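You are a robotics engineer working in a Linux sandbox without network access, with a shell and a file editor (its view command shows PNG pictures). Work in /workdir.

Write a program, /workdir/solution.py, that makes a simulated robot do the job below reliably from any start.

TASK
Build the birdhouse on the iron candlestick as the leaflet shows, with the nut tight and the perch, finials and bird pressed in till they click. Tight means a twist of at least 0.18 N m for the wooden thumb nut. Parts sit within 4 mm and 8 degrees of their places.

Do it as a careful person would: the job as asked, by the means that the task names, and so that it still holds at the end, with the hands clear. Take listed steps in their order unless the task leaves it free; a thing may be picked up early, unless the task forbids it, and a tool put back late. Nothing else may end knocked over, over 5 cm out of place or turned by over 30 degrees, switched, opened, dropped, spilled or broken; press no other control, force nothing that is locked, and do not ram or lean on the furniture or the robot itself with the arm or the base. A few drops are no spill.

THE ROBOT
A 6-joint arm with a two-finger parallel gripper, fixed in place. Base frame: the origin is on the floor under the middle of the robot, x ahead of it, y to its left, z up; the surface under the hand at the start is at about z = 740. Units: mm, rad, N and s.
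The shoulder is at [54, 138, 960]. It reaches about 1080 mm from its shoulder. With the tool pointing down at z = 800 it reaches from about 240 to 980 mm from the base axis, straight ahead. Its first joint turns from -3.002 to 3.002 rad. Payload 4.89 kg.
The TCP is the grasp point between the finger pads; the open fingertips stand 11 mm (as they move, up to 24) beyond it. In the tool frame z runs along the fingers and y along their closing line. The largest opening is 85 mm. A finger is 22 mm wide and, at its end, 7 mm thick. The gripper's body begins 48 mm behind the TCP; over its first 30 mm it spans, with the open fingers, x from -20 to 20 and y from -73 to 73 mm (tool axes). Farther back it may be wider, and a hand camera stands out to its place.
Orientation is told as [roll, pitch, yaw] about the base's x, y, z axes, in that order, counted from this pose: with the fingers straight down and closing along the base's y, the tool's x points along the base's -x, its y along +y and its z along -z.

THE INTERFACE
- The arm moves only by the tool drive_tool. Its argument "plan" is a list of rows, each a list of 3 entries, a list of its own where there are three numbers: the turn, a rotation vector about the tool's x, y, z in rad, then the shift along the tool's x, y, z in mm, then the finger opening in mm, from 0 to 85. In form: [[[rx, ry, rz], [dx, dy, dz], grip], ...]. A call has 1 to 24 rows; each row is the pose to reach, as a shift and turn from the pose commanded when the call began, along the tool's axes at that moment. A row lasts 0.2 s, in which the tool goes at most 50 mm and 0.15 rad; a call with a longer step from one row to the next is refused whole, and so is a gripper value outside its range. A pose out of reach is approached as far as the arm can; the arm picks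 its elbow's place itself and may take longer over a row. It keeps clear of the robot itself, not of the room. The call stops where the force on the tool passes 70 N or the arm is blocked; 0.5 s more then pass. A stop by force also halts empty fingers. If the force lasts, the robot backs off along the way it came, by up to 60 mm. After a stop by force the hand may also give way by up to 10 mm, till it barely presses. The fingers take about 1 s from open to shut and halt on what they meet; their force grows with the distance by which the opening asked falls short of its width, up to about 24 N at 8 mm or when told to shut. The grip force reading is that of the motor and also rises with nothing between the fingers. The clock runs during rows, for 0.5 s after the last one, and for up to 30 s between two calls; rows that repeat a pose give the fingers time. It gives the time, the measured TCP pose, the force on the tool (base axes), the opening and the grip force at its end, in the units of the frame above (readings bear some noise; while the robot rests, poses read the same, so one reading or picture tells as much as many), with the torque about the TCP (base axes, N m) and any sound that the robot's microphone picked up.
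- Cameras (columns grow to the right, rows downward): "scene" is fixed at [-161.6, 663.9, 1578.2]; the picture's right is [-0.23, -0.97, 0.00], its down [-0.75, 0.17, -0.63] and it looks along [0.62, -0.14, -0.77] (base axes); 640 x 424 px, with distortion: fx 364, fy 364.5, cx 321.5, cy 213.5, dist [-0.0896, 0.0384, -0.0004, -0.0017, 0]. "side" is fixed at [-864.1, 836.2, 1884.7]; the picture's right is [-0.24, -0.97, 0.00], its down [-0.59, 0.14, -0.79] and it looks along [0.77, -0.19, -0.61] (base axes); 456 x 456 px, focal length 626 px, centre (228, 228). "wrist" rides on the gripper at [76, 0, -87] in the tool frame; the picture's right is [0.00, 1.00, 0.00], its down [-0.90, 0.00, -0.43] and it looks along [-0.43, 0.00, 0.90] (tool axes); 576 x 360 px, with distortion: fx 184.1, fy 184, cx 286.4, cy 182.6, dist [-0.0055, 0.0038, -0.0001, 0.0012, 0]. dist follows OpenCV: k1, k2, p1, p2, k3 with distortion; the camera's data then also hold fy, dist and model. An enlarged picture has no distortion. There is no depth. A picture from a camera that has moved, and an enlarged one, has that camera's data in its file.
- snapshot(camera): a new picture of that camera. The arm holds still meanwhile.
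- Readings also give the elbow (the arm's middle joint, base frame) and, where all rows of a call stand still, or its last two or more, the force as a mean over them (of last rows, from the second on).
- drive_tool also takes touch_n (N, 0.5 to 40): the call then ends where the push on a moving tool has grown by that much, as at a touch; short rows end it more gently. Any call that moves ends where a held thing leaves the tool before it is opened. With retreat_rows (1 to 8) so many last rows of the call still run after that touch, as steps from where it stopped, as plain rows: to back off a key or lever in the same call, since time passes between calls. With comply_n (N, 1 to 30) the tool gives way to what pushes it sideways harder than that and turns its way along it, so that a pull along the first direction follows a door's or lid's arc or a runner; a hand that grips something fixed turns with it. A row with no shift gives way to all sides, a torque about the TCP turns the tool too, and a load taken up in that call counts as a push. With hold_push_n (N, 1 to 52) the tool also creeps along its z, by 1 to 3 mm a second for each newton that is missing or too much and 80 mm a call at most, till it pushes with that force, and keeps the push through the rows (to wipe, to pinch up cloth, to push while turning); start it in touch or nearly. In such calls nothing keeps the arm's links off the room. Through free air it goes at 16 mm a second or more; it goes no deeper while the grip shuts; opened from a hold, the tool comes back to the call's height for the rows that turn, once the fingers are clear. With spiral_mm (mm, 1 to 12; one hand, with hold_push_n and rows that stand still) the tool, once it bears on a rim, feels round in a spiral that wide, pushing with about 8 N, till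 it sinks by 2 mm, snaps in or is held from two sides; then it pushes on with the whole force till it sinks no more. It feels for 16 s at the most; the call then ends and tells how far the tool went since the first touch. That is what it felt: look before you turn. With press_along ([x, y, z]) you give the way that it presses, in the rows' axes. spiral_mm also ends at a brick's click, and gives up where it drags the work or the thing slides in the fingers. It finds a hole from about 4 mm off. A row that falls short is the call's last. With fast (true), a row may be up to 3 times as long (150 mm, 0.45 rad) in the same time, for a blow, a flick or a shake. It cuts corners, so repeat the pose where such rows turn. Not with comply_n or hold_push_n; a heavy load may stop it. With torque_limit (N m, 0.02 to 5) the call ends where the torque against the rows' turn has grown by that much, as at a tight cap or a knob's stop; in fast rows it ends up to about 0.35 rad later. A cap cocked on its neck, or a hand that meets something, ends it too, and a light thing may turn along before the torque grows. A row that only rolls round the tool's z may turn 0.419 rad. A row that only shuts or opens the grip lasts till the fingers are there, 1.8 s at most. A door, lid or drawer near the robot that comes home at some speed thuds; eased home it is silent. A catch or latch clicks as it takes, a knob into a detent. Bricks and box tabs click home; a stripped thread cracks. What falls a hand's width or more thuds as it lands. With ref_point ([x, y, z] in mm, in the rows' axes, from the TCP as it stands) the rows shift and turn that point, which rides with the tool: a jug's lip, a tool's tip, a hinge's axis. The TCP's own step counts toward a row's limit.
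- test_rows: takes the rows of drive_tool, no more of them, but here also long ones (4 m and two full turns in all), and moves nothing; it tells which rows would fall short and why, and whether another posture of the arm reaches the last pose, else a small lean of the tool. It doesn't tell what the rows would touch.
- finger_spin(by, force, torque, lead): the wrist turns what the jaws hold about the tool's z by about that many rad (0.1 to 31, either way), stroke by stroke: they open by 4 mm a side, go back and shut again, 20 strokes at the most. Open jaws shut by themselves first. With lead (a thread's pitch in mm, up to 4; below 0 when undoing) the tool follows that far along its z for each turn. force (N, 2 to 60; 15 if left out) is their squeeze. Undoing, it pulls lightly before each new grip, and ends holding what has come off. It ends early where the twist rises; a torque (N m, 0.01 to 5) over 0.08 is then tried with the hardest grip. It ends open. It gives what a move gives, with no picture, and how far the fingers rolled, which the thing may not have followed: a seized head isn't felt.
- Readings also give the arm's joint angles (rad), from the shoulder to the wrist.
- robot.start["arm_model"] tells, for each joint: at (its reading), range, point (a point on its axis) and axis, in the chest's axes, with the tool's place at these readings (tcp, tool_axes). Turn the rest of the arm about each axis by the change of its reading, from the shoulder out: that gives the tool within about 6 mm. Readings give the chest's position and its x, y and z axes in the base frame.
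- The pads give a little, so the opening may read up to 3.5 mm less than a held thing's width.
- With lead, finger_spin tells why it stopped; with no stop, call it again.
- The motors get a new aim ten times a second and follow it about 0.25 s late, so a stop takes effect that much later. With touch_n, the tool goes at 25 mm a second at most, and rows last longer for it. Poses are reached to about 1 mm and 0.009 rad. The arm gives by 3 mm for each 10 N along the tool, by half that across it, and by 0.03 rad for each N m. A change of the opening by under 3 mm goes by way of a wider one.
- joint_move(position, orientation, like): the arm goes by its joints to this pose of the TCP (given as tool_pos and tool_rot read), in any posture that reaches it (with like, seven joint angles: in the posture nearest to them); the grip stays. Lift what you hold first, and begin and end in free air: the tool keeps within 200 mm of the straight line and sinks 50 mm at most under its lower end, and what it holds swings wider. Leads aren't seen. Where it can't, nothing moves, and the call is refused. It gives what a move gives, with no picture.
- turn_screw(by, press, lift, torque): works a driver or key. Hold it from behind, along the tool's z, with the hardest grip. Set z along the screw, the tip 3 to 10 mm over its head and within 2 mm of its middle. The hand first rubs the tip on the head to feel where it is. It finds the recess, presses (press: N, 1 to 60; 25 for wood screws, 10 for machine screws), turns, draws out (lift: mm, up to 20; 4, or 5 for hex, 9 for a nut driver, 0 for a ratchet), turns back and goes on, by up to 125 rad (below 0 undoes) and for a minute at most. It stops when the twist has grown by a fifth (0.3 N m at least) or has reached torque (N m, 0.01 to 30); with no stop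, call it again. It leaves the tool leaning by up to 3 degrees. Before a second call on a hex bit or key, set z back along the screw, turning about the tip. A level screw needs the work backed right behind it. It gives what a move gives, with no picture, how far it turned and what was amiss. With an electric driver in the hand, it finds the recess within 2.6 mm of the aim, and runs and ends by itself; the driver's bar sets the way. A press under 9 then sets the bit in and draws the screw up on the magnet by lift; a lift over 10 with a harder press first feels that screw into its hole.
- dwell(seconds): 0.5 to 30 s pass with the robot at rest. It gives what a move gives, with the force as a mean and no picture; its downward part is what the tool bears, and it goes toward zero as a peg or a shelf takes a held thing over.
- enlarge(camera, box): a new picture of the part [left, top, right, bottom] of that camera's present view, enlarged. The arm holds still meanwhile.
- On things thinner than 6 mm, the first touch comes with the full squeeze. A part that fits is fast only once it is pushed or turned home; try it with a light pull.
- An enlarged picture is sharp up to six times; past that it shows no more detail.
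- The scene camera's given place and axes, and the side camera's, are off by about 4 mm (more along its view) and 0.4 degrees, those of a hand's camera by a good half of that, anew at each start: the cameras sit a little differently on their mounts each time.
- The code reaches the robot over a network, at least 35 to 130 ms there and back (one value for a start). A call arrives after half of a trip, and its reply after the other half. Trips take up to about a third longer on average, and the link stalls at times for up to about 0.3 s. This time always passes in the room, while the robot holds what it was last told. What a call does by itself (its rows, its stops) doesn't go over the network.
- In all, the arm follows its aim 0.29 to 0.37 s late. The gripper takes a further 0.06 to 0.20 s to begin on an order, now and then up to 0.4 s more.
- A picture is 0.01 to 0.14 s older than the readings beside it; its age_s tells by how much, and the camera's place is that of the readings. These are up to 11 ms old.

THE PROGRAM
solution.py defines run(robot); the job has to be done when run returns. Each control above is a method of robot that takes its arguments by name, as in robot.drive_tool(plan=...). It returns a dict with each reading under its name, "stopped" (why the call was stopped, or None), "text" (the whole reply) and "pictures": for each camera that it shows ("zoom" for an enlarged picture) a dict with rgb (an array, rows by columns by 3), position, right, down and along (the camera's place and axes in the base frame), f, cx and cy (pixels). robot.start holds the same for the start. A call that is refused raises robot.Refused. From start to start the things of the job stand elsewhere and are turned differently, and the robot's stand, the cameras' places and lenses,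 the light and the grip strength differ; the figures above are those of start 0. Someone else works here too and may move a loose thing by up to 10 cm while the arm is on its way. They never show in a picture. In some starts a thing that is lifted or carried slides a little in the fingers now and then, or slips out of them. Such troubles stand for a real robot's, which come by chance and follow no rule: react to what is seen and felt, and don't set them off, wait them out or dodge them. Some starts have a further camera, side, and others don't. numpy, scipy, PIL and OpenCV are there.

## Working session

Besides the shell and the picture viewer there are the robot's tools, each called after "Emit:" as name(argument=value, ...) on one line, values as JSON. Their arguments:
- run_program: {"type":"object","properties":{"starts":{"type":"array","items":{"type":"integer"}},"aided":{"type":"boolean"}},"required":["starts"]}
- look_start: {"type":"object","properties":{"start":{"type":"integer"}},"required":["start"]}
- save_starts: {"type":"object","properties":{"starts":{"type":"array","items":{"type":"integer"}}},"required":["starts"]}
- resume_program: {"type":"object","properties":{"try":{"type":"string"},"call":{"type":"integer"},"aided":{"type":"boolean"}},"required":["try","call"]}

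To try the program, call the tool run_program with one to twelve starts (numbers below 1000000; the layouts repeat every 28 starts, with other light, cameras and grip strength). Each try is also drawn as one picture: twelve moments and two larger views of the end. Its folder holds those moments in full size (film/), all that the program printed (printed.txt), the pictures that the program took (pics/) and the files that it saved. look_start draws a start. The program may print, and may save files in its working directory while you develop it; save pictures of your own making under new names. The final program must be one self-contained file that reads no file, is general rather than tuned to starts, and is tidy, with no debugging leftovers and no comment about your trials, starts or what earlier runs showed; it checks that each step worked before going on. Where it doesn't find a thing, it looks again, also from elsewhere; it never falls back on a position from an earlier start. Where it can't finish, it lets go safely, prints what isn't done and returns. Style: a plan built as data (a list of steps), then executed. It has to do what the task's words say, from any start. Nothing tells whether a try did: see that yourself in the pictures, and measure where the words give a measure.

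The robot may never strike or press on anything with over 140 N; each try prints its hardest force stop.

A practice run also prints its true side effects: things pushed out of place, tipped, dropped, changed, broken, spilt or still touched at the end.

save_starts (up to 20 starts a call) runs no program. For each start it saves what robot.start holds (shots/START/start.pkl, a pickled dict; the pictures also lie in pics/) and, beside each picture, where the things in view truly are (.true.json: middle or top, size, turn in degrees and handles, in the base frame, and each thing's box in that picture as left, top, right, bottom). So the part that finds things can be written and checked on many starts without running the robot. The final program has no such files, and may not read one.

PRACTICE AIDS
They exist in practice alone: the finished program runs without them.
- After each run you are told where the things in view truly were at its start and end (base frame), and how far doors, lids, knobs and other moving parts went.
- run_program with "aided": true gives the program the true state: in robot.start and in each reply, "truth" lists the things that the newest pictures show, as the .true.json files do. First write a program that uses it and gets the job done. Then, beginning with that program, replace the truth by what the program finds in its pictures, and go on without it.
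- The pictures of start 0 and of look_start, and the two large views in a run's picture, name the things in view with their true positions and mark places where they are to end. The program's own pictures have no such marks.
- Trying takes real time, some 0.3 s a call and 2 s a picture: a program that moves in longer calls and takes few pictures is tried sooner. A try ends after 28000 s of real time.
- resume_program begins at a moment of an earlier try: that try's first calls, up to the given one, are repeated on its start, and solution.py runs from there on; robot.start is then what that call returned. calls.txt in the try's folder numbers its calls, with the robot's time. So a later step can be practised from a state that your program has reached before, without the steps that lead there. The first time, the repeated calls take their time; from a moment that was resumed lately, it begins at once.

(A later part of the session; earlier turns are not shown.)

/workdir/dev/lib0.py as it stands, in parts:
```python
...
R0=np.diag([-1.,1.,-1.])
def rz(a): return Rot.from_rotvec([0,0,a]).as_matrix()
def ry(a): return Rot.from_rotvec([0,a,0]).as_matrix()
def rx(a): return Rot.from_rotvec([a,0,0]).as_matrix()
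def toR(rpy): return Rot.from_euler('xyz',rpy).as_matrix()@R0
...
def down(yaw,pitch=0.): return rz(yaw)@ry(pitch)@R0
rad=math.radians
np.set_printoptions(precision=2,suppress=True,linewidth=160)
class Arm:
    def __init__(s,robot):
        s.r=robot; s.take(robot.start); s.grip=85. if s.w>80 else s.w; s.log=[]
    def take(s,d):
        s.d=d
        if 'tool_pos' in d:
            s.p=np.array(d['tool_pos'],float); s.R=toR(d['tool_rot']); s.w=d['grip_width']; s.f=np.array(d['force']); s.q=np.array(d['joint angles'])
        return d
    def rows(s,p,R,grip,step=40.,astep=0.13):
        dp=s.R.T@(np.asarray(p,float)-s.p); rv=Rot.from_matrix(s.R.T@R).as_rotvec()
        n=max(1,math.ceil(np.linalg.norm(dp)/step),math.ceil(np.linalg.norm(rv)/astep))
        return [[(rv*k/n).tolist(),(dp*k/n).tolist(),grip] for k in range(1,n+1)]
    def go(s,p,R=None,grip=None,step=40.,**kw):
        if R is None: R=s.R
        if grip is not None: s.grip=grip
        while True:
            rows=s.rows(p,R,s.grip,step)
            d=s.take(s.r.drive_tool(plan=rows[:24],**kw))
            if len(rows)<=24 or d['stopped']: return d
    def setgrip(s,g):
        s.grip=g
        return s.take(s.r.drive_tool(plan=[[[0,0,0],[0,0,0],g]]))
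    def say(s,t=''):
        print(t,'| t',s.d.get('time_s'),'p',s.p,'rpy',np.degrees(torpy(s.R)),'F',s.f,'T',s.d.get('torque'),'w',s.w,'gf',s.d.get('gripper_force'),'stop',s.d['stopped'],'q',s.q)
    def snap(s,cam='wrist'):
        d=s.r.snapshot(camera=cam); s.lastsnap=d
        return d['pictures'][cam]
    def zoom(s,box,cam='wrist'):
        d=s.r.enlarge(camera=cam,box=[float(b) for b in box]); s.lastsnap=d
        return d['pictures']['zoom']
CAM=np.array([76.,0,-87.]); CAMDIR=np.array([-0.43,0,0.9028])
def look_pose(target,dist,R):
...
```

View /tmp/m.png

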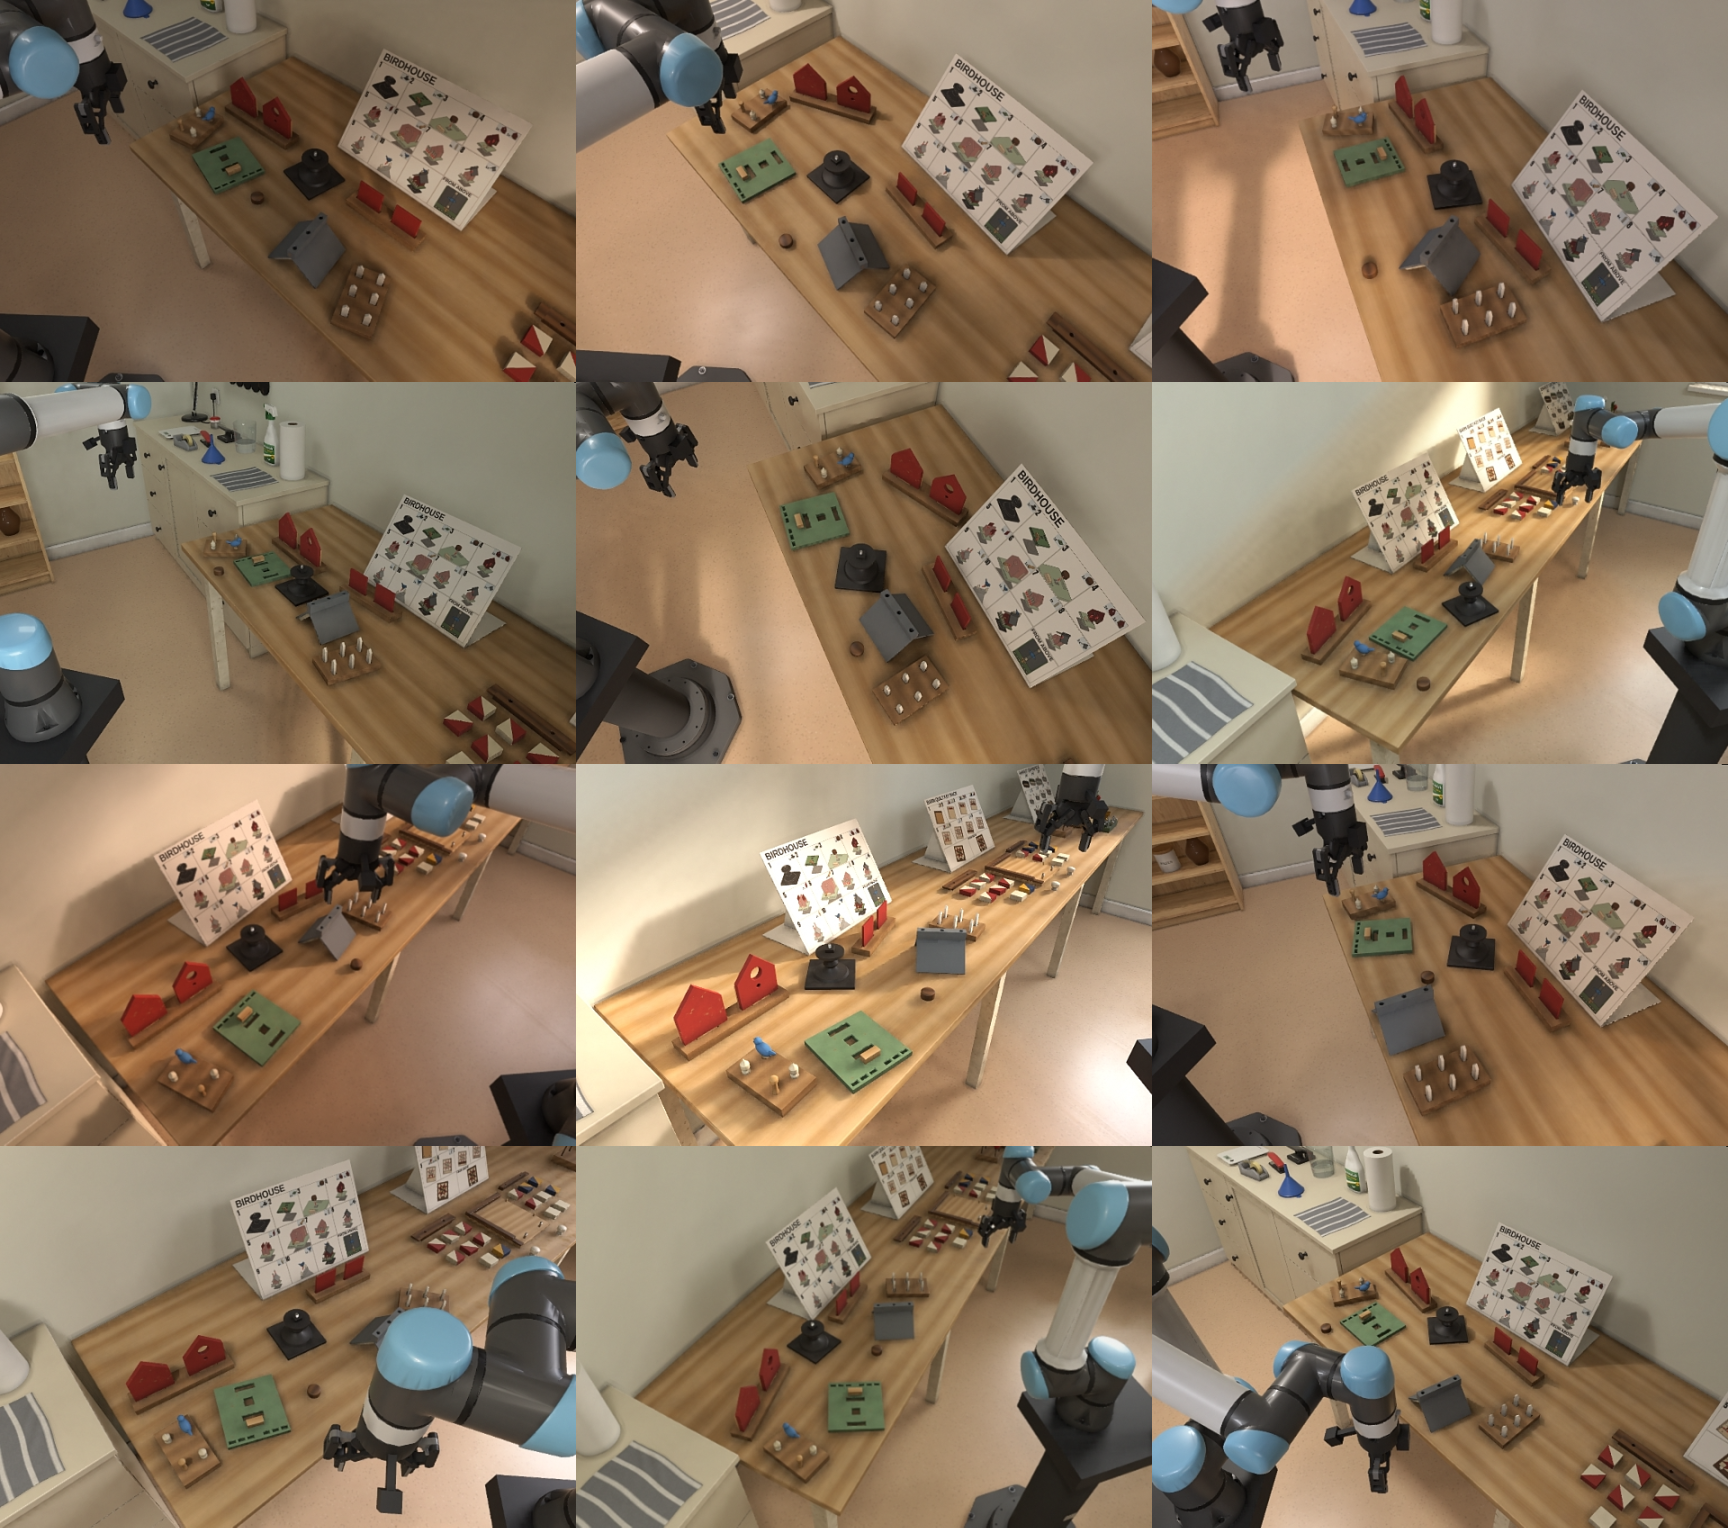

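```bash
cd /workdir; cat >> dev/lib0.py <<'E'
BASE=np.array([60.,0,960]); L1,L2,D4,D5,D6=425.,392.,134.,100.,242.
def ik(p,R):
    t=R[:,2]; W=np.asarray(p,float)-D6*t-BASE
    rho=math.hypot(W[0],W[1])
    if rho<D4+1: return None
    q1=math.atan2(W[1],W[0])-math.asin(D4/rho)
    er=np.array([math.cos(q1),math.sin(q1),0]); el=np.array([-er[1],er[0],0])
    u=np.cross(t,el); s=np.linalg.norm(u); u/=s
    q5=math.atan2(s,t@el)
    V=W-D5*u; x,z=V@er,V[2]; d=math.hypot(x,z)
    slack=L1+L2-d
    c=np.clip((d*d-L1*L1-L2*L2)/(2*L1*L2),-1,1); q3=math.acos(c)
    q2=math.atan2(x,z)-math.atan2(L2*math.sin(q3),L1+L2*math.cos(q3))
    q4=q2+q3+math.atan2(u[2],u@er)
    q6=math.atan2(u@R[:,1],-u@R[:,0])
    return np.array([q1,q2,0,q3,q4,q5,q6]),slack
E
cat > dev/e1.py <<'E'
def run(robot):
    a=Arm(robot); rng=np.random.default_rng(0)
    def err(p,R): return np.r_[a.p-p,np.degrees(Rot.from_matrix(a.R@R.T).as_rotvec())]
    for k in range(6):
        p=np.array([400,450,930])+rng.uniform(-1,1,3)*[100,100,20]; R=rz(rng.uniform(-1,2))@rx(rng.uniform(-.2,.2))@ry(rng.uniform(-.4,.4))@R0
        for i in range(5):
            a.go(p,R); print(k,i,err(p,R),a.d['time_s'])
            if i in(0,3):
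                a.take(robot.dwell(seconds=1)); print('   dwell',err(p,R),a.f)
        print(a.q,ik(a.p,a.R))
        for i in range(3):
            p=p-[0,0,10]; a.go(p,R,step=4); print('  down',err(p,R))
    for g in (60,40,38,37,20,10,5,0,85):
        a.setgrip(g); a.say(f'grip{g}')
E
cat dev/lib0.py dev/e1.py > solution.py
```

```text
(no output)
```

Emit:
run_program(starts=[0], aided=true)

```text
start 0: the program ran to its end; ended at 99 s after 69 calls; force stops 0; side effects: none; picture: runs/007_start0/film.png
truly, at the start (base frame, mm): iron candlestick middle [453.0, 491.0, 787.0], turned -29.0 degrees; birdhouse floor middle [267.0, 565.0, 753.0], turned -39.0 degrees; plain back gable middle [273.0, 825.0, 815.0], turned -49.0 degrees; front gable middle [367.0, 716.0, 816.0], turned -49.0 degrees; side wall middle [606.0, 518.0, 784.0], turned -41.0 degrees; side wall middle [688.0, 448.0, 784.0], turned -41.0 degrees; birdhouse roof middle [501.0, 308.0, 786.0], turned -132.0 degrees; fence picket middle [688.0, 313.0, 773.0], turned -42.0 degrees; fence picket middle [722.0, 350.0, 773.0], turned -42.0 degrees; fence picket middle [756.0, 387.0, 773.0], turned -42.0 degrees; fence picket middle [724.0, 281.0, 773.0], turned -42.0 degrees; fence picket middle [757.0, 317.0, 773.0], turned -42.0 degrees; fence picket middle [791.0, 354.0, 773.0], turned -42.0 degrees; wooden thumb nut middle [498.0, 632.0, 749.0], turned -141.0 degrees; pine perch middle [103.0, 710.0, 777.0], turned -72.0 degrees; ridge finial middle [179.0, 735.0, 774.0], turned -72.0 degrees
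truly, at the end (base frame, mm): iron candlestick middle [453.0, 491.0, 787.0], turned -29.0 degrees; birdhouse floor middle [267.0, 565.0, 753.0], turned -39.0 degrees; plain back gable middle [273.0, 825.0, 815.0], turned -49.0 degrees; front gable middle [367.0, 716.0, 816.0], turned -49.0 degrees; side wall middle [606.0, 518.0, 784.0], turned -41.0 degrees; side wall middle [688.0, 448.0, 784.0], turned -41.0 degrees; birdhouse roof middle [501.0, 308.0, 786.0], turned -132.0 degrees; fence picket middle [688.0, 313.0, 773.0], turned -42.0 degrees; fence picket middle [722.0, 350.0, 773.0], turned -42.0 degrees; fence picket middle [756.0, 387.0, 773.0], turned -42.0 degrees; fence picket middle [724.0, 281.0, 773.0], turned -42.0 degrees; fence picket middle [757.0, 317.0, 773.0], turned -42.0 degrees; fence picket middle [791.0, 354.0, 773.0], turned -42.0 degrees; wooden thumb nut middle [498.0, 632.0, 749.0], turned -141.0 degrees; pine perch middle [103.0, 710.0, 777.0], turned -72.0 degrees; ridge finial middle [179.0, 735.0, 774.0], turned -72.0 degrees
3 -0.18] [-0.2 -0.3 -0.7]
4 4 [-0.18 -0.24  0.01  0.09 -0.07 -0.19] 69.0
[ 0.67  0.29  0.    1.73  1.91  1.66 -1.27] (array([ 0.67,  0.29,  0.  ,  1.73,  1.91,  1.66, -1.27]), 285.3835088179437)
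  down [-0.88 -0.14 -0.69  0.15 -0.05  0.27]
  down [ 0.02 -0.64 -0.29 -0.45  0.2  -0.19]
  down [ 0.52  0.66  1.41 -0.07 -0.44  0.25]
5 0 [ 0.41  0.12 -0.5   0.31 -0.03 -0.09] 75.3
   dwell [ 0.51  0.22 -0.6   0.31 -0.03  0.02] [ 0.  -0.8  0.1]
5 1 [ 0.31 -0.58  0.6  -0.21  0.07 -0.05] 77.8
5 2 [-0.69  0.72  0.4   0.31 -0.03 -0.04] 78.7
5 3 [ 0.11 -0.68 -0.7   0.1   0.06 -0.04] 79.7
   dwell [ 0.11 -0.68 -0.7   0.1   0.06 -0.04] [-0.3 -0.6  0. ]
5 4 [-0.59  0.72 -0.6  -0.36  0.14 -0.05] 82.2
[ 0.57  0.25  0.    1.95  2.31  1.48 -0.58] (array([ 0.57,  0.25,  0.  ,  1.95,  2.31,  1.48, -0.58]), 356.98268099302084)
  down [ 0.21 -0.88 -0.2   0.15  0.04 -0.04]
  down [-0.29  1.02 -0.    0.15  0.04 -0.04]
  down [ 0.41 -0.08  0.7   0.15  0.04 -0.04]
grip60 | t 87.8 p [438.1 427.7 886.1] rpy [ 0.29 -8.59 66.63] F [ 0.5 -0.7  0.4] T [0.0, 0.02, -0.06] w 60.3 gf 0.0 stop None q [ 0.57  0.29  0.    1.98  2.4   1.48 -0.59]
grip40 | t 89.1 p [438.1 427.7 886.2] rpy [ 0.23 -8.59 66.63] F [ 0.3  0.  -1.3] T [0.0, 0.01, 0.02] w 40.0 gf 0.1 stop None q [ 0.57  0.29  0.    1.98  2.4   1.48 -0.59]
grip38 | t 90.8 p [438.1 427.7 886.1] rpy [ 0.23 -8.59 66.63] F [-1.7  0.5  0.2] T [-0.02, -0.01, -0.02] w 38.2 gf 0.1 stop None q [ 0.57  0.29  0.    1.98  2.4   1.48 -0.59]
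grip37 | t 92.4 p [438.1 427.7 886.1] rpy [ 0.23 -8.59 66.63] F [-0.7 -0.3 -0.2] T [0.0, -0.03, 0.01] w 37.2 gf 0.0 stop None q [ 0.57  0.29  0.    1.98  2.4   1.48 -0.59]
grip20 | t 93.8 p [438.1 427.7 886.1] rpy [ 0.23 -8.59 66.63] F [ 0.5  0.  -0.2] T [-0.01, 0.01, 0.01] w 19.7 gf 0.0 stop None q [ 0.57  0.29  0.    1.98  2.4   1.48 -0.59]
grip10 | t 94.9 p [438.1 427.7 886.1] rpy [ 0.23 -8.59 66.63] F [0.1 0.1 0.4] T [-0.01, -0.02, 0.01] w 9.8 gf 0.0 stop None q [ 0.57  0.29  0.    1.98  2.4   1.48 -0.59]
grip5 | t 96.3 p [438.1 427.7 886.1] rpy [ 0.23 -8.59 66.63] F [ 0.8  0.7 -0.3] T [-0.01, -0.01, -0.01] w 4.0 gf 0.1 stop None q [ 0.57  0.29  0.    1.98  2.4   1.48 -0.59]
grip0 | t 97.4 p [438.1 427.7 886.1] rpy [ 0.23 -8.59 66.63] F [-0.2  0.1 -0.1] T [0.03, 0.0, -0.02] w 0.0 gf 19.5 stop None q [ 0.57  0.29  0.    1.98  2.4   1.48 -0.59]
grip85 | t 99.4 p [438.1 427.7 886.1] rpy [ 0.23 -8.59 66.63] F [-0.8 -0.1 -0.1] T [0.0, -0.01, 0.03] w 85.5 gf 0.1 stop None q [ 0.57  0.29  0.    1.98  2.4   1.48 -0.59]
```

```bash
cd /workdir; cat runs/007_start0/printed.txt | cut -c1-170
```

```text
0 0 [-0.79  0.84  2.46 -0.32 -0.01 -0.02] 2.4
   dwell [-0.59  0.64  2.46 -0.09 -0.12 -0.09] [-0.2  0.9 -0.1]
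0 1 [ 0.31 -0.56 -0.64 -0.09 -0.12 -0.09] 4.9
0 2 [ 0.61  0.24 -0.34 -0.01  0.43 -0.08] 5.8
0 3 [ 0.01 -0.86 -0.44  0.46 -0.17 -0.05] 6.8
   dwell [ 0.01 -0.86 -0.44  0.46 -0.17 -0.05] [ 0.7 -0.4 -0.2]
0 4 [-0.29  0.24 -1.14 -0.44 -0.04  0.29] 9.4
[0.43 0.2  0.   2.05 2.29 1.23 1.36] (array([0.43, 0.2 , 0.  , 2.05, 2.3 , 1.23, 1.36]), 390.4531577002379)
  down [ 0.41  1.04 -0.64  0.08 -0.05 -0.05]
  down [ 0.21  0.04  0.16  0.08 -0.05 -0.22]
  down [-0.99 -0.76  0.56  0.08 -0.05  0.29]
1 0 [ 0.37 -0.2   0.36  0.05  0.23  0.07] 18.5
   dwell [ 0.47 -0.3   0.36  0.05  0.23  0.01] [-0.4 -0.4  1.2]
1 1 [0.77 0.5  0.26 0.05 0.23 0.01] 21.0
1 2 [-0.43  0.   -0.84 -0.04 -0.22  0.01] 21.9
1 3 [-0.63  0.    0.26 -0.04 -0.22  0.01] 22.9
   dwell [ 0.17 -0.3   0.36 -0.04 -0.22  0.01] [ 0.6  0.2 -0.2]
1 4 [ 0.17 -0.4   0.26  0.05  0.23  0.01] 25.4
[ 0.55  0.33  0.    1.81  2.15  1.15 -1.23] (array([ 0.55,  0.32,  0.  ,  1.81,  2.15,  1.15, -1.23]), 313.16550007000296)
  down [-0.53  1.1  -0.14 -0.1  -0.23  0.01]
  down [ 1.17 -0.5  -0.44 -0.08  0.31  0.06]
  down [-0.63 -0.1   0.26 -0.17 -0.19  0.03]
2 0 [-0.98 -1.52 -0.49  0.01 -0.06 -0.22] 33.8
   dwell [-0.58 -1.02 -0.79 -0.04 -0.03 -0.22] [ 0.2 -0.9  0.4]
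2 1 [-0.38  0.08 -0.59 -0.12 -0.06 -0.04] 36.3
2 2 [-0.58  0.08  0.31  0.42  0.25 -0.17] 37.3
2 3 [ 0.62 -0.22  0.31 -0.09 -0.14  0.24] 38.2
   dwell [ 0.62 -0.22  0.31 -0.06 -0.08  0.24] [-0.4 -0.1  0.4]
2 4 [-0.58 -0.02  0.21 -0.06 -0.08  0.24] 40.7
[0.41 0.16 0.   1.98 2.23 1.45 0.89] (array([0.41, 0.16, 0.  , 1.98, 2.23, 1.45, 0.88]), 367.4486275498028)
  down [ 0.32  1.08 -0.69 -0.07 -0.08 -0.27]
  down [ 0.62 -0.02  0.41 -0.07 -0.08 -0.27]
  down [-1.08  0.58  0.51  0.06  0.43  0.19]
3 0 [-0.04 -0.14 -1.53 -0.12 -0.3  -0.06] 46.4
   dwell [-0.14 -0.14 -1.53 -0.06 -0.2  -0.06] [ 0.8 -0.2 -0.5]
3 1 [-0.14 -0.24  0.77 -0.06 -0.2  -0.06] 48.9
3 2 [ 0.26 -0.04 -0.33  0.12  0.24  0.35] 49.8
3 3 [ 0.16 -0.14 -0.33  0.07  0.27 -0.1 ] 50.8
   dwell [ 0.26 -0.14 -0.33  0.07  0.27 -0.1 ] [ 0.2 -0.3 -0.2]
3 4 [-0.14 -0.14  0.67 -0.09 -0.25 -0.  ] 53.3
[0.65 0.18 0.   2.02 2.23 1.44 1.27] (array([0.65, 0.18, 0.  , 2.02, 2.23, 1.44, 1.27]), 380.8731508681897)
  down [-0.14 -0.14  0.67 -0.09 -0.25 -0.  ]
  down [ 0.46 -0.14 -0.13  0.07  0.27 -0.16]
  down [ 0.56  0.06 -0.43  0.15  0.28 -0.1 ]
4 0 [ 0.02  0.76  0.81 -0.07 -0.44  0.36] 62.1
   dwell [ 0.02  0.76  0.81 -0.02 -0.55  0.32] [0.5 0.5 0.3]
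4 1 [-0.08 -0.34 -0.29  0.15 -0.05 -0.24] 64.6
4 2 [ 0.02 -0.34 -0.19 -0.39  0.04  0.29] 65.6
4 3 [ 0.02  0.36  0.61  0.26  0.43 -0.18] 66.5
   dwell [ 0.12  0.46  0.31  0.26  0.43 -0.18] [-0.2 -0.3 -0.7]
4 4 [-0.18 -0.24  0.01  0.09 -0.07 -0.19] 69.0
[ 0.67  0.29  0.    1.73  1.91  1.66 -1.27] (array([ 0.67,  0.29,  0.  ,  1.73,  1.91,  1.66, -1.27]), 285.3835088179437)
  down [-0.88 -0.14 -0.69  0.15 -0.05  0.27]
  down [ 0.02 -0.64 -0.29 -0.45  0.2  -0.19]
  down [ 0.52  0.66  1.41 -0.07 -0.44  0.25]
5 0 [ 0.41  0.12 -0.5   0.31 -0.03 -0.09] 75.3
   dwell [ 0.51  0.22 -0.6   0.31 -0.03  0.02] [ 0.  -0.8  0.1]
5 1 [ 0.31 -0.58  0.6  -0.21  0.07 -0.05] 77.8
5 2 [-0.69  0.72  0.4   0.31 -0.03 -0.04] 78.7
5 3 [ 0.11 -0.68 -0.7   0.1   0.06 -0.04] 79.7
   dwell [ 0.11 -0.68 -0.7   0.1   0.06 -0.04] [-0.3 -0.6  0. ]
5 4 [-0.59  0.72 -0.6  -0.36  0.14 -0.05] 82.2
[ 0.57  0.25  0.    1.95  2.31  1.48 -0.58] (array([ 0.57,  0.25,  0.  ,  1.95,  2.31,  1.48, -0.58]), 356.98268099302084)
  down [ 0.21 -0.88 -0.2   0.15  0.04 -0.04]
  down [-0.29  1.02 -0.    0.15  0.04 -0.04]
  down [ 0.41 -0.08  0.7   0.15  0.04 -0.04]
grip60 | t 87.8 p [438.1 427.7 886.1] rpy [ 0.29 -8.59 66.63] F [ 0.5 -0.7  0.4] T [0.0, 0.02, -0.06] w 60.3 gf 0.0 stop None q [ 0.57  0.29  0.    1.98  2.4   1.48 -0.59
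grip40 | t 89.1 p [438.1 427.7 886.2] rpy [ 0.23 -8.59 66.63] F [ 0.3  0.  -1.3] T [0.0, 0.01, 0.02] w 40.0 gf 0.1 stop None q [ 0.57  0.29  0.    1.98  2.4   1.48 -0.59]
grip38 | t 90.8 p [438.1 427.7 886.1] rpy [ 0.23 -8.59 66.63] F [-1.7  0.5  0.2] T [-0.02, -0.01, -0.02] w 38.2 gf 0.1 stop None q [ 0.57  0.29  0.    1.98  2.4   1.48 -0
grip37 | t 92.4 p [438.1 427.7 886.1] rpy [ 0.23 -8.59 66.63] F [-0.7 -0.3 -0.2] T [0.0, -0.03, 0.01] w 37.2 gf 0.0 stop None q [ 0.57  0.29  0.    1.98  2.4   1.48 -0.59
grip20 | t 93.8 p [438.1 427.7 886.1] rpy [ 0.23 -8.59 66.63] F [ 0.5  0.  -0.2] T [-0.01, 0.01, 0.01] w 19.7 gf 0.0 stop None q [ 0.57  0.29  0.    1.98  2.4   1.48 -0.5
grip10 | t 94.9 p [438.1 427.7 886.1] rpy [ 0.23 -8.59 66.63] F [0.1 0.1 0.4] T [-0.01, -0.02, 0.01] w 9.8 gf 0.0 stop None q [ 0.57  0.29  0.    1.98  2.4   1.48 -0.59]
grip5 | t 96.3 p [438.1 427.7 886.1] rpy [ 0.23 -8.59 66.63] F [ 0.8  0.7 -0.3] T [-0.01, -0.01, -0.01] w 4.0 gf 0.1 stop None q [ 0.57  0.29  0.    1.98  2.4   1.48 -0.5
grip0 | t 97.4 p [438.1 427.7 886.1] rpy [ 0.23 -8.59 66.63] F [-0.2  0.1 -0.1] T [0.03, 0.0, -0.02] w 0.0 gf 19.5 stop None q [ 0.57  0.29  0.    1.98  2.4   1.48 -0.59]
grip85 | t 99.4 p [438.1 427.7 886.1] rpy [ 0.23 -8.59 66.63] F [-0.8 -0.1 -0.1] T [0.0, -0.01, 0.03] w 85.5 gf 0.1 stop None q [ 0.57  0.29  0.    1.98  2.4   1.48 -0.59
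```

```bash
cd /workdir; cat > dev/e1.py <<'E'
def run(robot):
    a=Arm(robot); rng=np.random.default_rng(0)
    pc=a.p.copy(); Rc=R0.copy(); log=[]
    def go(p,R,step=40,**kw):
        nonlocal pc,Rc
        dp=Rc.T@(p-pc); rv=Rot.from_matrix(Rc.T@R).as_rotvec()
        n=max(1,math.ceil(np.linalg.norm(dp)/step),math.ceil(np.linalg.norm(rv)/.13))
        a.take(robot.drive_tool(plan=[[(rv*k/n).tolist(),(dp*k/n).tolist(),85] for k in range(1,n+1)],**kw))
        pc,Rc=p.copy(),R.copy(); log.append((pc,Rc,a.p,a.R,a.q,a.d['time_s']))
    p=np.array([480,520,930.]); R=down(0.8)
    go(p,R)
    for i in range(4): go(p,R)
    for i in range(6): p=p-[0,0,5]; go(p,R)
    for i in range(6): p=p+[0,0,5]; go(p,R)
    for i in range(6): p=p+[0.3,0,0]; go(p,R)
    for i in range(6): p=p-[0.3,0,0]; go(p,R)
    for i in range(5):
        go(p+[0,0,20],R); go(p,R,step=5)
    for i in range(40):
        go(p+rng.normal(0,1,3)*10,Rot.from_rotvec(rng.normal(0,.02,3)).as_matrix()@R)
    pickle.dump(log,open('log.pkl','wb'))
E
cat dev/lib0.py dev/e1.py > solution.py
```

```text
(no output)
```

Emit:
run_program(starts=[0], aided=true)

```text
start 0: the program ran to its end; ended at 83 s after 79 calls; force stops 0; side effects: none; picture: runs/008_start0/film.png
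truly, at the start (base frame, mm): iron candlestick middle [453.0, 491.0, 787.0], turned -29.0 degrees; birdhouse floor middle [267.0, 565.0, 753.0], turned -39.0 degrees; plain back gable middle [273.0, 825.0, 815.0], turned -49.0 degrees; front gable middle [367.0, 716.0, 816.0], turned -49.0 degrees; side wall middle [606.0, 518.0, 784.0], turned -41.0 degrees; side wall middle [688.0, 448.0, 784.0], turned -41.0 degrees; birdhouse roof middle [501.0, 308.0, 786.0], turned -132.0 degrees; fence picket middle [688.0, 313.0, 773.0], turned -42.0 degrees; fence picket middle [722.0, 350.0, 773.0], turned -42.0 degrees; fence picket middle [756.0, 387.0, 773.0], turned -42.0 degrees; fence picket middle [724.0, 281.0, 773.0], turned -42.0 degrees; fence picket middle [757.0, 317.0, 773.0], turned -42.0 degrees; fence picket middle [791.0, 354.0, 773.0], turned -42.0 degrees; wooden thumb nut middle [498.0, 632.0, 749.0], turned -141.0 degrees; pine perch middle [103.0, 710.0, 777.0], turned -72.0 degrees; ridge finial middle [179.0, 735.0, 774.0], turned -72.0 degrees
truly, at the end (base frame, mm): iron candlestick middle [453.0, 491.0, 787.0], turned -29.0 degrees; birdhouse floor middle [267.0, 565.0, 753.0], turned -39.0 degrees; plain back gable middle [273.0, 825.0, 815.0], turned -49.0 degrees; front gable middle [367.0, 716.0, 816.0], turned -49.0 degrees; side wall middle [606.0, 518.0, 784.0], turned -41.0 degrees; side wall middle [688.0, 448.0, 784.0], turned -41.0 degrees; birdhouse roof middle [501.0, 308.0, 786.0], turned -132.0 degrees; fence picket middle [688.0, 313.0, 773.0], turned -42.0 degrees; fence picket middle [722.0, 350.0, 773.0], turned -42.0 degrees; fence picket middle [756.0, 387.0, 773.0], turned -42.0 degrees; fence picket middle [724.0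, 281.0, 773.0], turned -42.0 degrees; fence picket middle [757.0, 317.0, 773.0], turned -42.0 degrees; fence picket middle [791.0, 354.0, 773.0], turned -42.0 degrees; wooden thumb nut middle [498.0, 632.0, 749.0], turned -141.0 degrees; pine perch middle [103.0, 710.0, 777.0], turned -72.0 degrees; ridge finial middle [179.0, 735.0, 774.0], turned -72.0 degrees
```

```bash
cd /workdir; python3 - <<'E'
exec(open('dev/lib0.py').read())
log=pickle.load(open('runs/008_start0/log.pkl','rb'))
qp=None
for pc,Rc,p,R,q,t in log[:60]:
    qc=ik(pc,Rc)[0]; qm=ik(p,R)[0]; i=[0,1,3,4,5,6]
    s='' if qp is None else ''.join('+' if x>1e-6 else '-' if x<-1e-6 else '0' for x in (qc-qp)[i])
    print(s,np.round(p-pc,1),np.round(1e3*Rot.from_matrix(R@Rc.T).as_rotvec(),0),np.round(1e3*(qm-qc)[i],1))
    qp=qc
E
```

```text
 [-1.1  0.7  1.9] [2. 2. 3.] [ 0.8 -2.4 -1.8 -4.4 -3.  -2.2]
000000 [-1.1  0.7  1.8] [1. 1. 3.] [ 1.2 -2.2 -1.7 -4.1 -2.  -1.8]
000000 [-1.1  0.7  1.8] [1. 1. 3.] [ 1.2 -2.2 -1.7 -4.1 -2.  -1.8]
000000 [-1.1  0.7  1.8] [1. 1. 3.] [ 1.2 -2.2 -1.7 -4.1 -2.  -1.8]
000000 [-1.1  0.7  1.8] [1. 1. 3.] [ 1.2 -2.2 -1.7 -4.1 -2.  -1.8]
0+++00 [-0.2  0.4  1.3] [1. 1. 3.] [-0.1 -1.  -2.1 -3.4 -2.  -3.1]
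0+++00 [-0.6  1.   0.9] [1. 1. 3.] [ 1.  -0.2 -2.3 -2.7 -2.  -2. ]
0+++00 [-0.5  1.   0.8] [1. 1. 3.] [ 0.9  0.  -2.4 -2.6 -2.  -2.1]
0+++00 [-0.6  0.9  0.8] [1. 1. 3.] [ 0.9 -0.3 -1.9 -2.4 -2.  -2.1]
0+++00 [0.1 0.9 1.6] [1. 1. 3.] [ 0.2 -0.2 -4.3 -4.8 -2.  -2.8]
0+++00 [0.3 1.2 1.4] [1. 1. 3.] [ 0.4  0.7 -5.2 -4.8 -2.  -2.6]
0---00 [0.2 1.1 1.1] [1. 1. 3.] [ 0.4  0.8 -4.5 -3.9 -2.  -2.6]
0---00 [-0.2  0.2  2.2] [2. 2. 3.] [-0.7 -2.5 -2.5 -5.3 -3.  -3.7]
0---00 [-0.3  0.3  1.4] [1. 1. 3.] [-0.1 -1.5 -1.7 -3.4 -2.  -3.1]
0---00 [-0.4  0.5  1.7] [1. 1. 3.] [ 0.2 -1.6 -2.4 -4.2 -2.  -2.8]
0---00 [-0.6  0.5  0.9] [1. 1. 3.] [ 0.4 -1.  -1.  -2.3 -2.  -2.6]
0---00 [0.9 0.2 1.1] [1. 1. 3.] [-1.4  0.4 -3.7 -3.6 -2.  -4.4]
-+--0- [0.5 0.2 1. ] [1. 1. 3.] [-1.  -0.1 -2.8 -3.1 -2.  -4. ]
-+--0- [0.2 0.2 1. ] [1. 1. 3.] [-0.7 -0.5 -2.1 -2.8 -2.  -3.7]
-+--0- [-0.1  0.2  1. ] [1. 1. 3.] [-0.4 -0.9 -1.5 -2.6 -2.  -3.4]
-+--0- [-0.4  0.2  1. ] [1. 1. 3.] [-0.1 -1.3 -0.8 -2.4 -2.  -3.1]
-+--0- [-0.7  0.2  1. ] [1. 1. 3.] [ 0.2 -1.7 -0.2 -2.1 -2.  -2.8]
-+--0- [-0.2 -0.2  0.9] [1. 1. 3.] [-0.8 -1.6 -0.1 -1.9 -2.  -3.8]
+-++0+ [-0.7  0.2  1. ] [1. 1. 3.] [ 0.2 -1.7 -0.2 -2.1 -2.  -2.8]
+-++0+ [-0.4  0.2  1. ] [1. 1. 3.] [-0.1 -1.3 -0.8 -2.4 -2.  -3.1]
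+-++0+ [-1.2  0.5  1. ] [1. 1. 3.] [ 1.  -1.9  0.1 -2.  -2.  -2. ]
+-++0+ [-0.9  0.5  1. ] [1. 1. 3.] [ 0.7 -1.5 -0.6 -2.3 -2.  -2.3]
+-++0+ [-0.5  0.5  1. ] [1. 1. 3.] [ 0.3 -0.9 -1.4 -2.6 -2.  -2.7]
+-++0+ [-0.3  0.5  1. ] [1. 1. 3.] [ 0.1 -0.7 -1.8 -2.7 -2.  -2.9]
0---00 [-0.1  1.3  1.7] [1. 1. 3.] [ 0.9  0.5 -5.5 -5.2 -2.  -2.1]
0+++00 [-0.5  0.4  1.7] [1. 1. 3.] [ 0.2 -1.8 -2.  -4.1 -2.  -2.8]
0---00 [-0.6  0.4  0.4] [1. 1. 3.] [ 0.3 -0.6 -0.2 -1.1 -2.  -2.7]
0+++00 [0.3 0.3 0.6] [1. 1. 3.] [-0.7  0.2 -2.1 -2.1 -2.  -3.7]
0---00 [ 1.5 -0.4  0.2] [1. 1. 3.] [-2.7  1.1 -2.3 -1.4 -2.  -5.7]
0+++00 [0.4 0.  1.7] [1. 1. 3.] [-1.1 -1.2 -2.9 -4.4 -2.  -4.1]
0---00 [-0.4  0.1  1.3] [1. 1. 3.] [-0.2 -1.7 -1.1 -3.  -2.  -3.2]
0+++00 [-0.2  1.   2.2] [1. 1. 3.] [ 0.6 -0.8 -4.9 -6.  -2.  -2.4]
0---00 [0.8 0.5 0.7] [1. 1. 3.] [-0.9  1.3 -3.9 -2.9 -2.  -3.9]
0+++00 [-0.4  0.   1.1] [1. 1. 3.] [-0.3 -1.7 -0.4 -2.4 -2.  -3.3]
--+++- [-1.3  0.2  1.5] [ 7.  2. -4.] [-0.9 -4.5  3.3  1.2 -6.5  3.3]
++--++ [-0.5  0.4  0.7] [6. 2. 2.] [-1.1 -2.2  1.9  1.7 -5.8 -3.4]
+-++-+ [0.1 1.  2.7] [ 5. -3.  0.] [ 0.6 -3.6 -0.5  1.7 -1.5  0.2]
-+---- [0.1 0.1 3.6] [-0.  1. -3.] [-0.1 -3.  -5.7 -9.6 -0.4  2.7]
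-+--+- [-0.   1.1  2.4] [ 2. -1.  1.] [ 1.  -1.5 -4.  -3.6 -0.6  0.4]
+-++-+ [-0.6  0.1  2.2] [ 3. -3. -2.] [ 0.8 -4.6  2.1  1.8  0.1  2.8]
--+++- [ 0.1 -0.1  1.8] [ 3. -1.  3.] [-1.2 -3.1  0.5  0.1 -2.4 -3.9]
-+---- [-1.1  0.2  1.4] [5. 1. 1.] [-0.4 -4.1  3.6  2.2 -4.4 -2. ]
++-+++ [-0.1  0.8  1.5] [ 4. -0.  2.] [-0.1 -1.8 -0.6  0.7 -3.1 -2.1]
+-++-+ [1.4 0.  1.7] [ 4. -1. -2.] [-2.2 -1.3 -1.7  0.2 -2.4 -0.3]
------ [2.  0.5 1. ] [ 7.  3. -1.] [-4.1  1.1 -3.9 -1.  -7.4 -3.3]
++--++ [1.8 0.8 0.5] [-2. -1. -1.] [ 0.   3.9 -7.5 -3.9  2.3  1.2]
--++-- [1.  0.4 1.4] [ 3. -1.  0.] [-1.3 -0.7 -2.1  0.  -2.2 -1.7]
++-+-+ [1.1 0.8 0.6] [ 1. -0.  4.] [-0.3  2.  -4.6 -2.  -0.3 -4.2]
--++-- [ 0.6  1.4 -0.1] [ 2. -1.  2.] [ 0.9  2.5 -3.   1.2 -0.5 -1.5]
++--++ [0.8 1.3 0.9] [1. 1. 1.] [ 0.1  2.2 -6.1 -4.  -1.5 -1.3]
--+++- [0.2 0.8 0.5] [ 8. -3.  2.] [-0.8 -2.7  4.9 10.  -4.1 -3.2]
+-+-++ [0.3 1.4 1.6] [1. 5. 1.] [ 0.   2.3 -8.7 -9.3 -3.7 -0.7]
++++-+ [0.8 0.2 0.6] [ 3.  2. -1.] [-1.9 -0.  -1.4 -0.4 -3.7 -0.9]
-+---- [-0.5 -0.4  1.8] [ 3. -1. -1.] [-0.8 -4.6  2.8  1.  -2.2  0.5]
++--++ [-0.8 -0.5  1.6] [7. 3. 1.] [-2.4 -5.1  4.   0.7 -7.1 -4. ]
```

```bash
cd /workdir; python3 - <<'E'
s=open('dev/lib0.py').read()
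a=s.index('class Arm:'); b=s.index('    def setgrip')
s=s[:a]+'''class Arm:
    def __init__(s,robot):
        s.r=robot; s.take(robot.start); s.grip=85. if s.w>80 else 0; s.pc=s.p.copy(); s.Rc=s.R.copy()
    def take(s,d):
        s.d=d
        if 'tool_pos' in d:
            s.p=np.array(d['tool_pos'],float); s.R=toR(d['tool_rot']); s.w=d['grip_width']; s.f=np.array(d['force']); s.q=np.array(d['joint angles'])
        return d
    def sync(s): s.pc=s.p.copy(); s.Rc=s.R.copy()
    def rows(s,p,R,grip,step=40.,astep=0.13):
        dp=s.Rc.T@(np.asarray(p,float)-s.pc); rv=Rot.from_matrix(s.Rc.T@R).as_rotvec()
        if np.linalg.norm(rv)<0.003: rv*=0
        n=max(1,math.ceil(np.linalg.norm(dp)/step),math.ceil(np.linalg.norm(rv)/astep))
        return [[(rv*k/n).tolist(),(dp*k/n).tolist(),grip] for k in range(1,n+1)]
    def go(s,p,R=None,grip=None,step=40.,**kw):
        if R is None: R=s.Rc
        if grip is not None: s.grip=grip
        p=np.array(p,float)
        while True:
            rows=s.rows(p,R,s.grip,step)
            d=s.take(s.r.drive_tool(plan=rows[:24],**kw))
            if len(rows)>24 or d['stopped'] or np.linalg.norm(s.p-p)>5 or 'comply_n' in kw or 'hold_push_n' in kw: s.sync()
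            else:
                s.pc=p+0.35*(s.p-p); s.Rc=Rot.from_rotvec(0.35*Rot.from_matrix(s.R@R.T).as_rotvec()).as_matrix()@R
            if len(rows)<=24 or d['stopped']: return d
    def up(s,z): return s.go([s.pc[0],s.pc[1],max(z,s.pc[2])])
    def over(s,p,R,z=960,grip=None):
        s.up(z); s.go([p[0],p[1],max(z,p[2])],R,grip); return s.go(p,R,step=25)
    def weigh(s,t=1.5):
        s.take(s.r.dwell(seconds=t)); return s.f,s.d['torque']
'''+s[b:]
open('dev/lib0.py','w').write(s)
E
cat > dev/e1.py <<'E'
def run(robot):
    a=Arm(robot)
    n=np.array([.656,.755,0]); p=np.array([647,483,776])-50*n
    a.over(p,down(rad(49)),grip=0); a.say('before')
    a.zoom([0,0,640,424],'scene')
    a.go(p+30*n,step=2,touch_n=12); a.say('pushed'); print(a.d['text']); print((a.p-p)@n, a.weigh())
    a.go(p); a.up(950)
    a.over([453,491,828],down(rad(61)),grip=85); a.say('at cand')
    a.setgrip(0); a.say('grip'); print(a.weigh())
    a.snap()
    a.go(a.pc+[0,0,15],step=2,touch_n=30); a.say('lift'); print(a.weigh())
    a.go([453,491,828],step=2); a.say('down')
    a.setgrip(85); a.up(950)
    print(a.d['truth'])
E
cat dev/lib0.py dev/e1.py > solution.py
```

```text
(no output)
```

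Emit:
run_program(starts=[0], aided=true)

```text
start 0: the program ran to its end; ended at 35 s after 19 calls; force stops 0; side effects: none; picture: runs/009_start0/film.png
truly, at the start (base frame, mm): iron candlestick middle [453.0, 491.0, 787.0], turned -29.0 degrees; birdhouse floor middle [267.0, 565.0, 753.0], turned -39.0 degrees; plain back gable middle [273.0, 825.0, 815.0], turned -49.0 degrees; front gable middle [367.0, 716.0, 816.0], turned -49.0 degrees; side wall middle [606.0, 518.0, 784.0], turned -41.0 degrees; side wall middle [688.0, 448.0, 784.0], turned -41.0 degrees; birdhouse roof middle [501.0, 308.0, 786.0], turned -132.0 degrees; fence picket middle [688.0, 313.0, 773.0], turned -42.0 degrees; fence picket middle [722.0, 350.0, 773.0], turned -42.0 degrees; fence picket middle [756.0, 387.0, 773.0], turned -42.0 degrees; fence picket middle [724.0, 281.0, 773.0], turned -42.0 degrees; fence picket middle [757.0, 317.0, 773.0], turned -42.0 degrees; fence picket middle [791.0, 354.0, 773.0], turned -42.0 degrees; wooden thumb nut middle [498.0, 632.0, 749.0], turned -141.0 degrees; pine perch middle [103.0, 710.0, 777.0], turned -72.0 degrees; ridge finial middle [179.0, 735.0, 774.0], turned -72.0 degrees
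truly, at the end (base frame, mm): iron candlestick middle [453.0, 490.0, 787.0], turned -29.0 degrees; birdhouse floor middle [267.0, 565.0, 753.0], turned -39.0 degrees; plain back gable middle [273.0, 825.0, 815.0], turned -49.0 degrees; front gable middle [367.0, 716.0, 816.0], turned -49.0 degrees; side wall middle [619.0, 532.0, 784.0], turned -41.0 degrees; side wall middle [700.0, 461.0, 784.0], turned -41.0 degrees; birdhouse roof middle [501.0, 308.0, 786.0], turned -132.0 degrees; fence picket middle [688.0, 313.0, 773.0], turned -42.0 degrees; fence picket middle [722.0, 350.0, 773.0], turned -42.0 degrees; fence picket middle [756.0, 387.0, 773.0], turned -42.0 degrees; fence picket middle [724.0, 281.0, 773.0], turned -42.0 degrees; fence picket middle [757.0, 317.0, 773.0], turned -42.0 degrees; fence picket middle [791.0, 354.0, 773.0], turned -42.0 degrees; wooden thumb nut middle [498.0, 632.0, 749.0], turned -141.0 degrees; pine perch middle [103.0, 710.0, 777.0], turned -72.0 degrees; ridge finial middle [179.0, 735.0, 774.0], turned -72.0 degrees
0.1,   0. , -16.6]), [0.05, -0.08, 0.02])
down | t 30.7 p [453.2 491.1 839.1] rpy [-0.   -0.29 61.13] F [-5.5 -2.2 16.1] T [-0.13, 0.2, 0.01] w 22.2 gf 23.4 stop None q [ 0.68  0.52  0.    1.74  2.26  1.57 -0.39]
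[{'name': 'iron candlestick', 'centre': [453.0, 490.0, 787.0], 'size': [124.0, 124.0, 95.0], 'yaw': -29.0, 'tilt': 0, 'foot_top_z': [740.0, 835.0]}, {'name': 'birdhouse floor', 'centre': [267.0, 565.0, 753.0], 'size': [152.0, 165.0, 27.0], 'yaw': -39.0, 'tilt': 0, 'foot_top_z': [740.0, 767.0]}, {'name': 'plain back gable', 'centre': [273.0, 825.0, 815.0], 'size': [104.0, 133.0, 17.0], 'yaw': -49.0, 'tilt': 90, 'foot_top_z': [749.0, 882.0]}, {'name': 'front gable', 'centre': [367.0, 716.0, 816.0], 'size': [104.0, 133.0, 17.0], 'yaw': -49.0, 'tilt': 90, 'foot_top_z': [749.0, 882.0]}, {'name': 'side wall', 'centre': [619.0, 532.0, 784.0], 'size': [71.0, 6.0, 77.0], 'yaw': -41.0, 'tilt': 0, 'foot_top_z': [746.0, 823.0]}, {'name': 'side wall', 'centre': [700.0, 461.0, 784.0], 'size': [71.0, 6.0, 77.0], 'yaw': -41.0, 'tilt': 0, 'foot_top_z': [746.0, 823.0]}, {'name': 'birdhouse roof', 'centre': [501.0, 308.0, 786.0], 'size': [139.0, 128.0, 92.0], 'yaw': -132.0, 'tilt': 0, 'foot_top_z': [740.0, 832.0]}, {'name': 'fence picket', 'centre': [688.0, 313.0, 773.0], 'size': [14.0, 6.0, 52.0], 'yaw': -42.0, 'tilt': 0, 'foot_top_z': [747.0, 799.0]}, {'name': 'fence picket', 'centre': [722.0, 350.0, 773.0], 'size': [14.0, 6.0, 52.0], 'yaw': -42.0, 'tilt': 0, 'foot_top_z': [747.0, 799.0]}, {'name': 'fence picket', 'centre': [756.0, 387.0, 773.0], 'size': [14.0, 6.0, 52.0], 'yaw': -42.0, 'tilt': 0, 'foot_top_z': [747.0, 799.0]}, {'name': 'fence picket', 'centre': [724.0, 281.0, 773.0], 'size': [14.0, 6.0, 52.0], 'yaw': -42.0, 'tilt': 0, 'foot_top_z': [747.0, 799.0]}, {'name': 'fence picket', 'centre': [757.0, 317.0, 773.0], 'size': [14.0, 6.0, 52.0], 'yaw': -42.0, 'tilt': 0, 'foot_top_z': [747.0, 799.0]}, {'name': 'fence picket', 'centre': [791.0, 354.0, 773.0], 'size': [14.0, 6.0, 52.0],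 'yaw': -42.0, 'tilt': 0, 'foot_top_z': [747.0, 799.0]}, {'name': 'wooden thumb nut', 'centre': [498.0, 632.0, 749.0], 'size': [34.0, 34.0, 18.0], 'yaw': -141.0, 'tilt': 0, 'foot_top_z': [740.0, 758.0]}, {'name': 'pine perch', 'centre': [103.0, 710.0, 777.0], 'size': [16.0, 16.0, 51.0], 'yaw': -72.0, 'tilt': 0, 'foot_top_z': [751.0, 802.0]}, {'name': 'ridge finial', 'centre': [179.0, 735.0, 774.0], 'size': [17.0, 17.0, 45.0], 'yaw': -72.0, 'tilt': 0, 'foot_top_z': [751.0, 796.0]}]
```

```bash
cd /workdir; cat runs/009_start0/printed.txt | cut -c1-230
```

```text
before | t 5.7 p [613.5 446.6 775. ] rpy [ 0.    0.06 48.87] F [0.3 0.2 0.2] T [0.01, -0.01, 0.01] w 0.3 gf 18.8 stop None q [ 0.49  0.77  0.    1.49  2.25  1.57 -0.36]
pushed | t 9.5 p [634.  467.4 776.9] rpy [ 0.    0.06 48.87] F [-0.8 -1.1  0.6] T [-0.01, 0.01, 0.03] w 0.3 gf 14.1 stop None q [ 0.5   0.82  0.    1.38  2.2   1.57 -0.35]
time_s: 9.5
tool_pos: [634.0, 467.4, 776.9]
tool_rot: [0.0, 0.001, 0.853]
force: [-0.8, -1.1, 0.6]
torque: [-0.01, 0.01, 0.03]
grip_width: 0.3
gripper_force: 14.1
joint angles: [0.501, 0.822, 0.0, 1.377, 2.196, 1.573, -0.353]
elbow: [329.1, 156.5, 1248.4]
joints allow a turn about the tool's z of: [3.316, -2.618]
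chest position: [-0.0, -0.2, 959.8]
chest axes: [[1.0, 0.0, 0.0], [0.0, 1.0, 0.0], [0.0, 0.0, 1.0]]
29.712049999999955 (array([-0.3,  0.2, -1.2]), [0.0, -0.01, -0.01])
at cand | t 18.9 p [453.3 490.7 828.6] rpy [ 0.17  0.   61.02] F [-0.2  0.   0. ] T [0.02, 0.02, 0.04] w 85.2 gf 0.0 stop None q [ 0.68  0.54  0.    1.74  2.28  1.57 -0.39]
grip | t 22.0 p [453.1 491.8 839. ] rpy [-0.   -0.29 61.31] F [-2.8  1.7 20. ] T [-0.13, 0.21, 0.15] w 22.2 gf 23.7 stop None q [ 0.68  0.52  0.    1.74  2.26  1.57 -0.39]
(array([-3.6,  1.7, 19.4]), [-0.04, 0.06, 0.14])
lift | t 26.5 p [453.1 491.3 839.1] rpy [ 0.11 -0.11 61.08] F [  0.7   2.4 -10.8] T [-0.03, 0.02, 0.02] w 22.2 gf 23.4 stop None q [ 0.68  0.52  0.    1.74  2.26  1.57 -0.39]
(array([ -0.1,   0. , -16.6]), [0.05, -0.08, 0.02])
down | t 30.7 p [453.2 491.1 839.1] rpy [-0.   -0.29 61.13] F [-5.5 -2.2 16.1] T [-0.13, 0.2, 0.01] w 22.2 gf 23.4 stop None q [ 0.68  0.52  0.    1.74  2.26  1.57 -0.39]
[{'name': 'iron candlestick', 'centre': [453.0, 490.0, 787.0], 'size': [124.0, 124.0, 95.0], 'yaw': -29.0, 'tilt': 0, 'foot_top_z': [740.0, 835.0]}, {'name': 'birdhouse floor', 'centre': [267.0, 565.0, 753.0], 'size': [152.0, 165.
```

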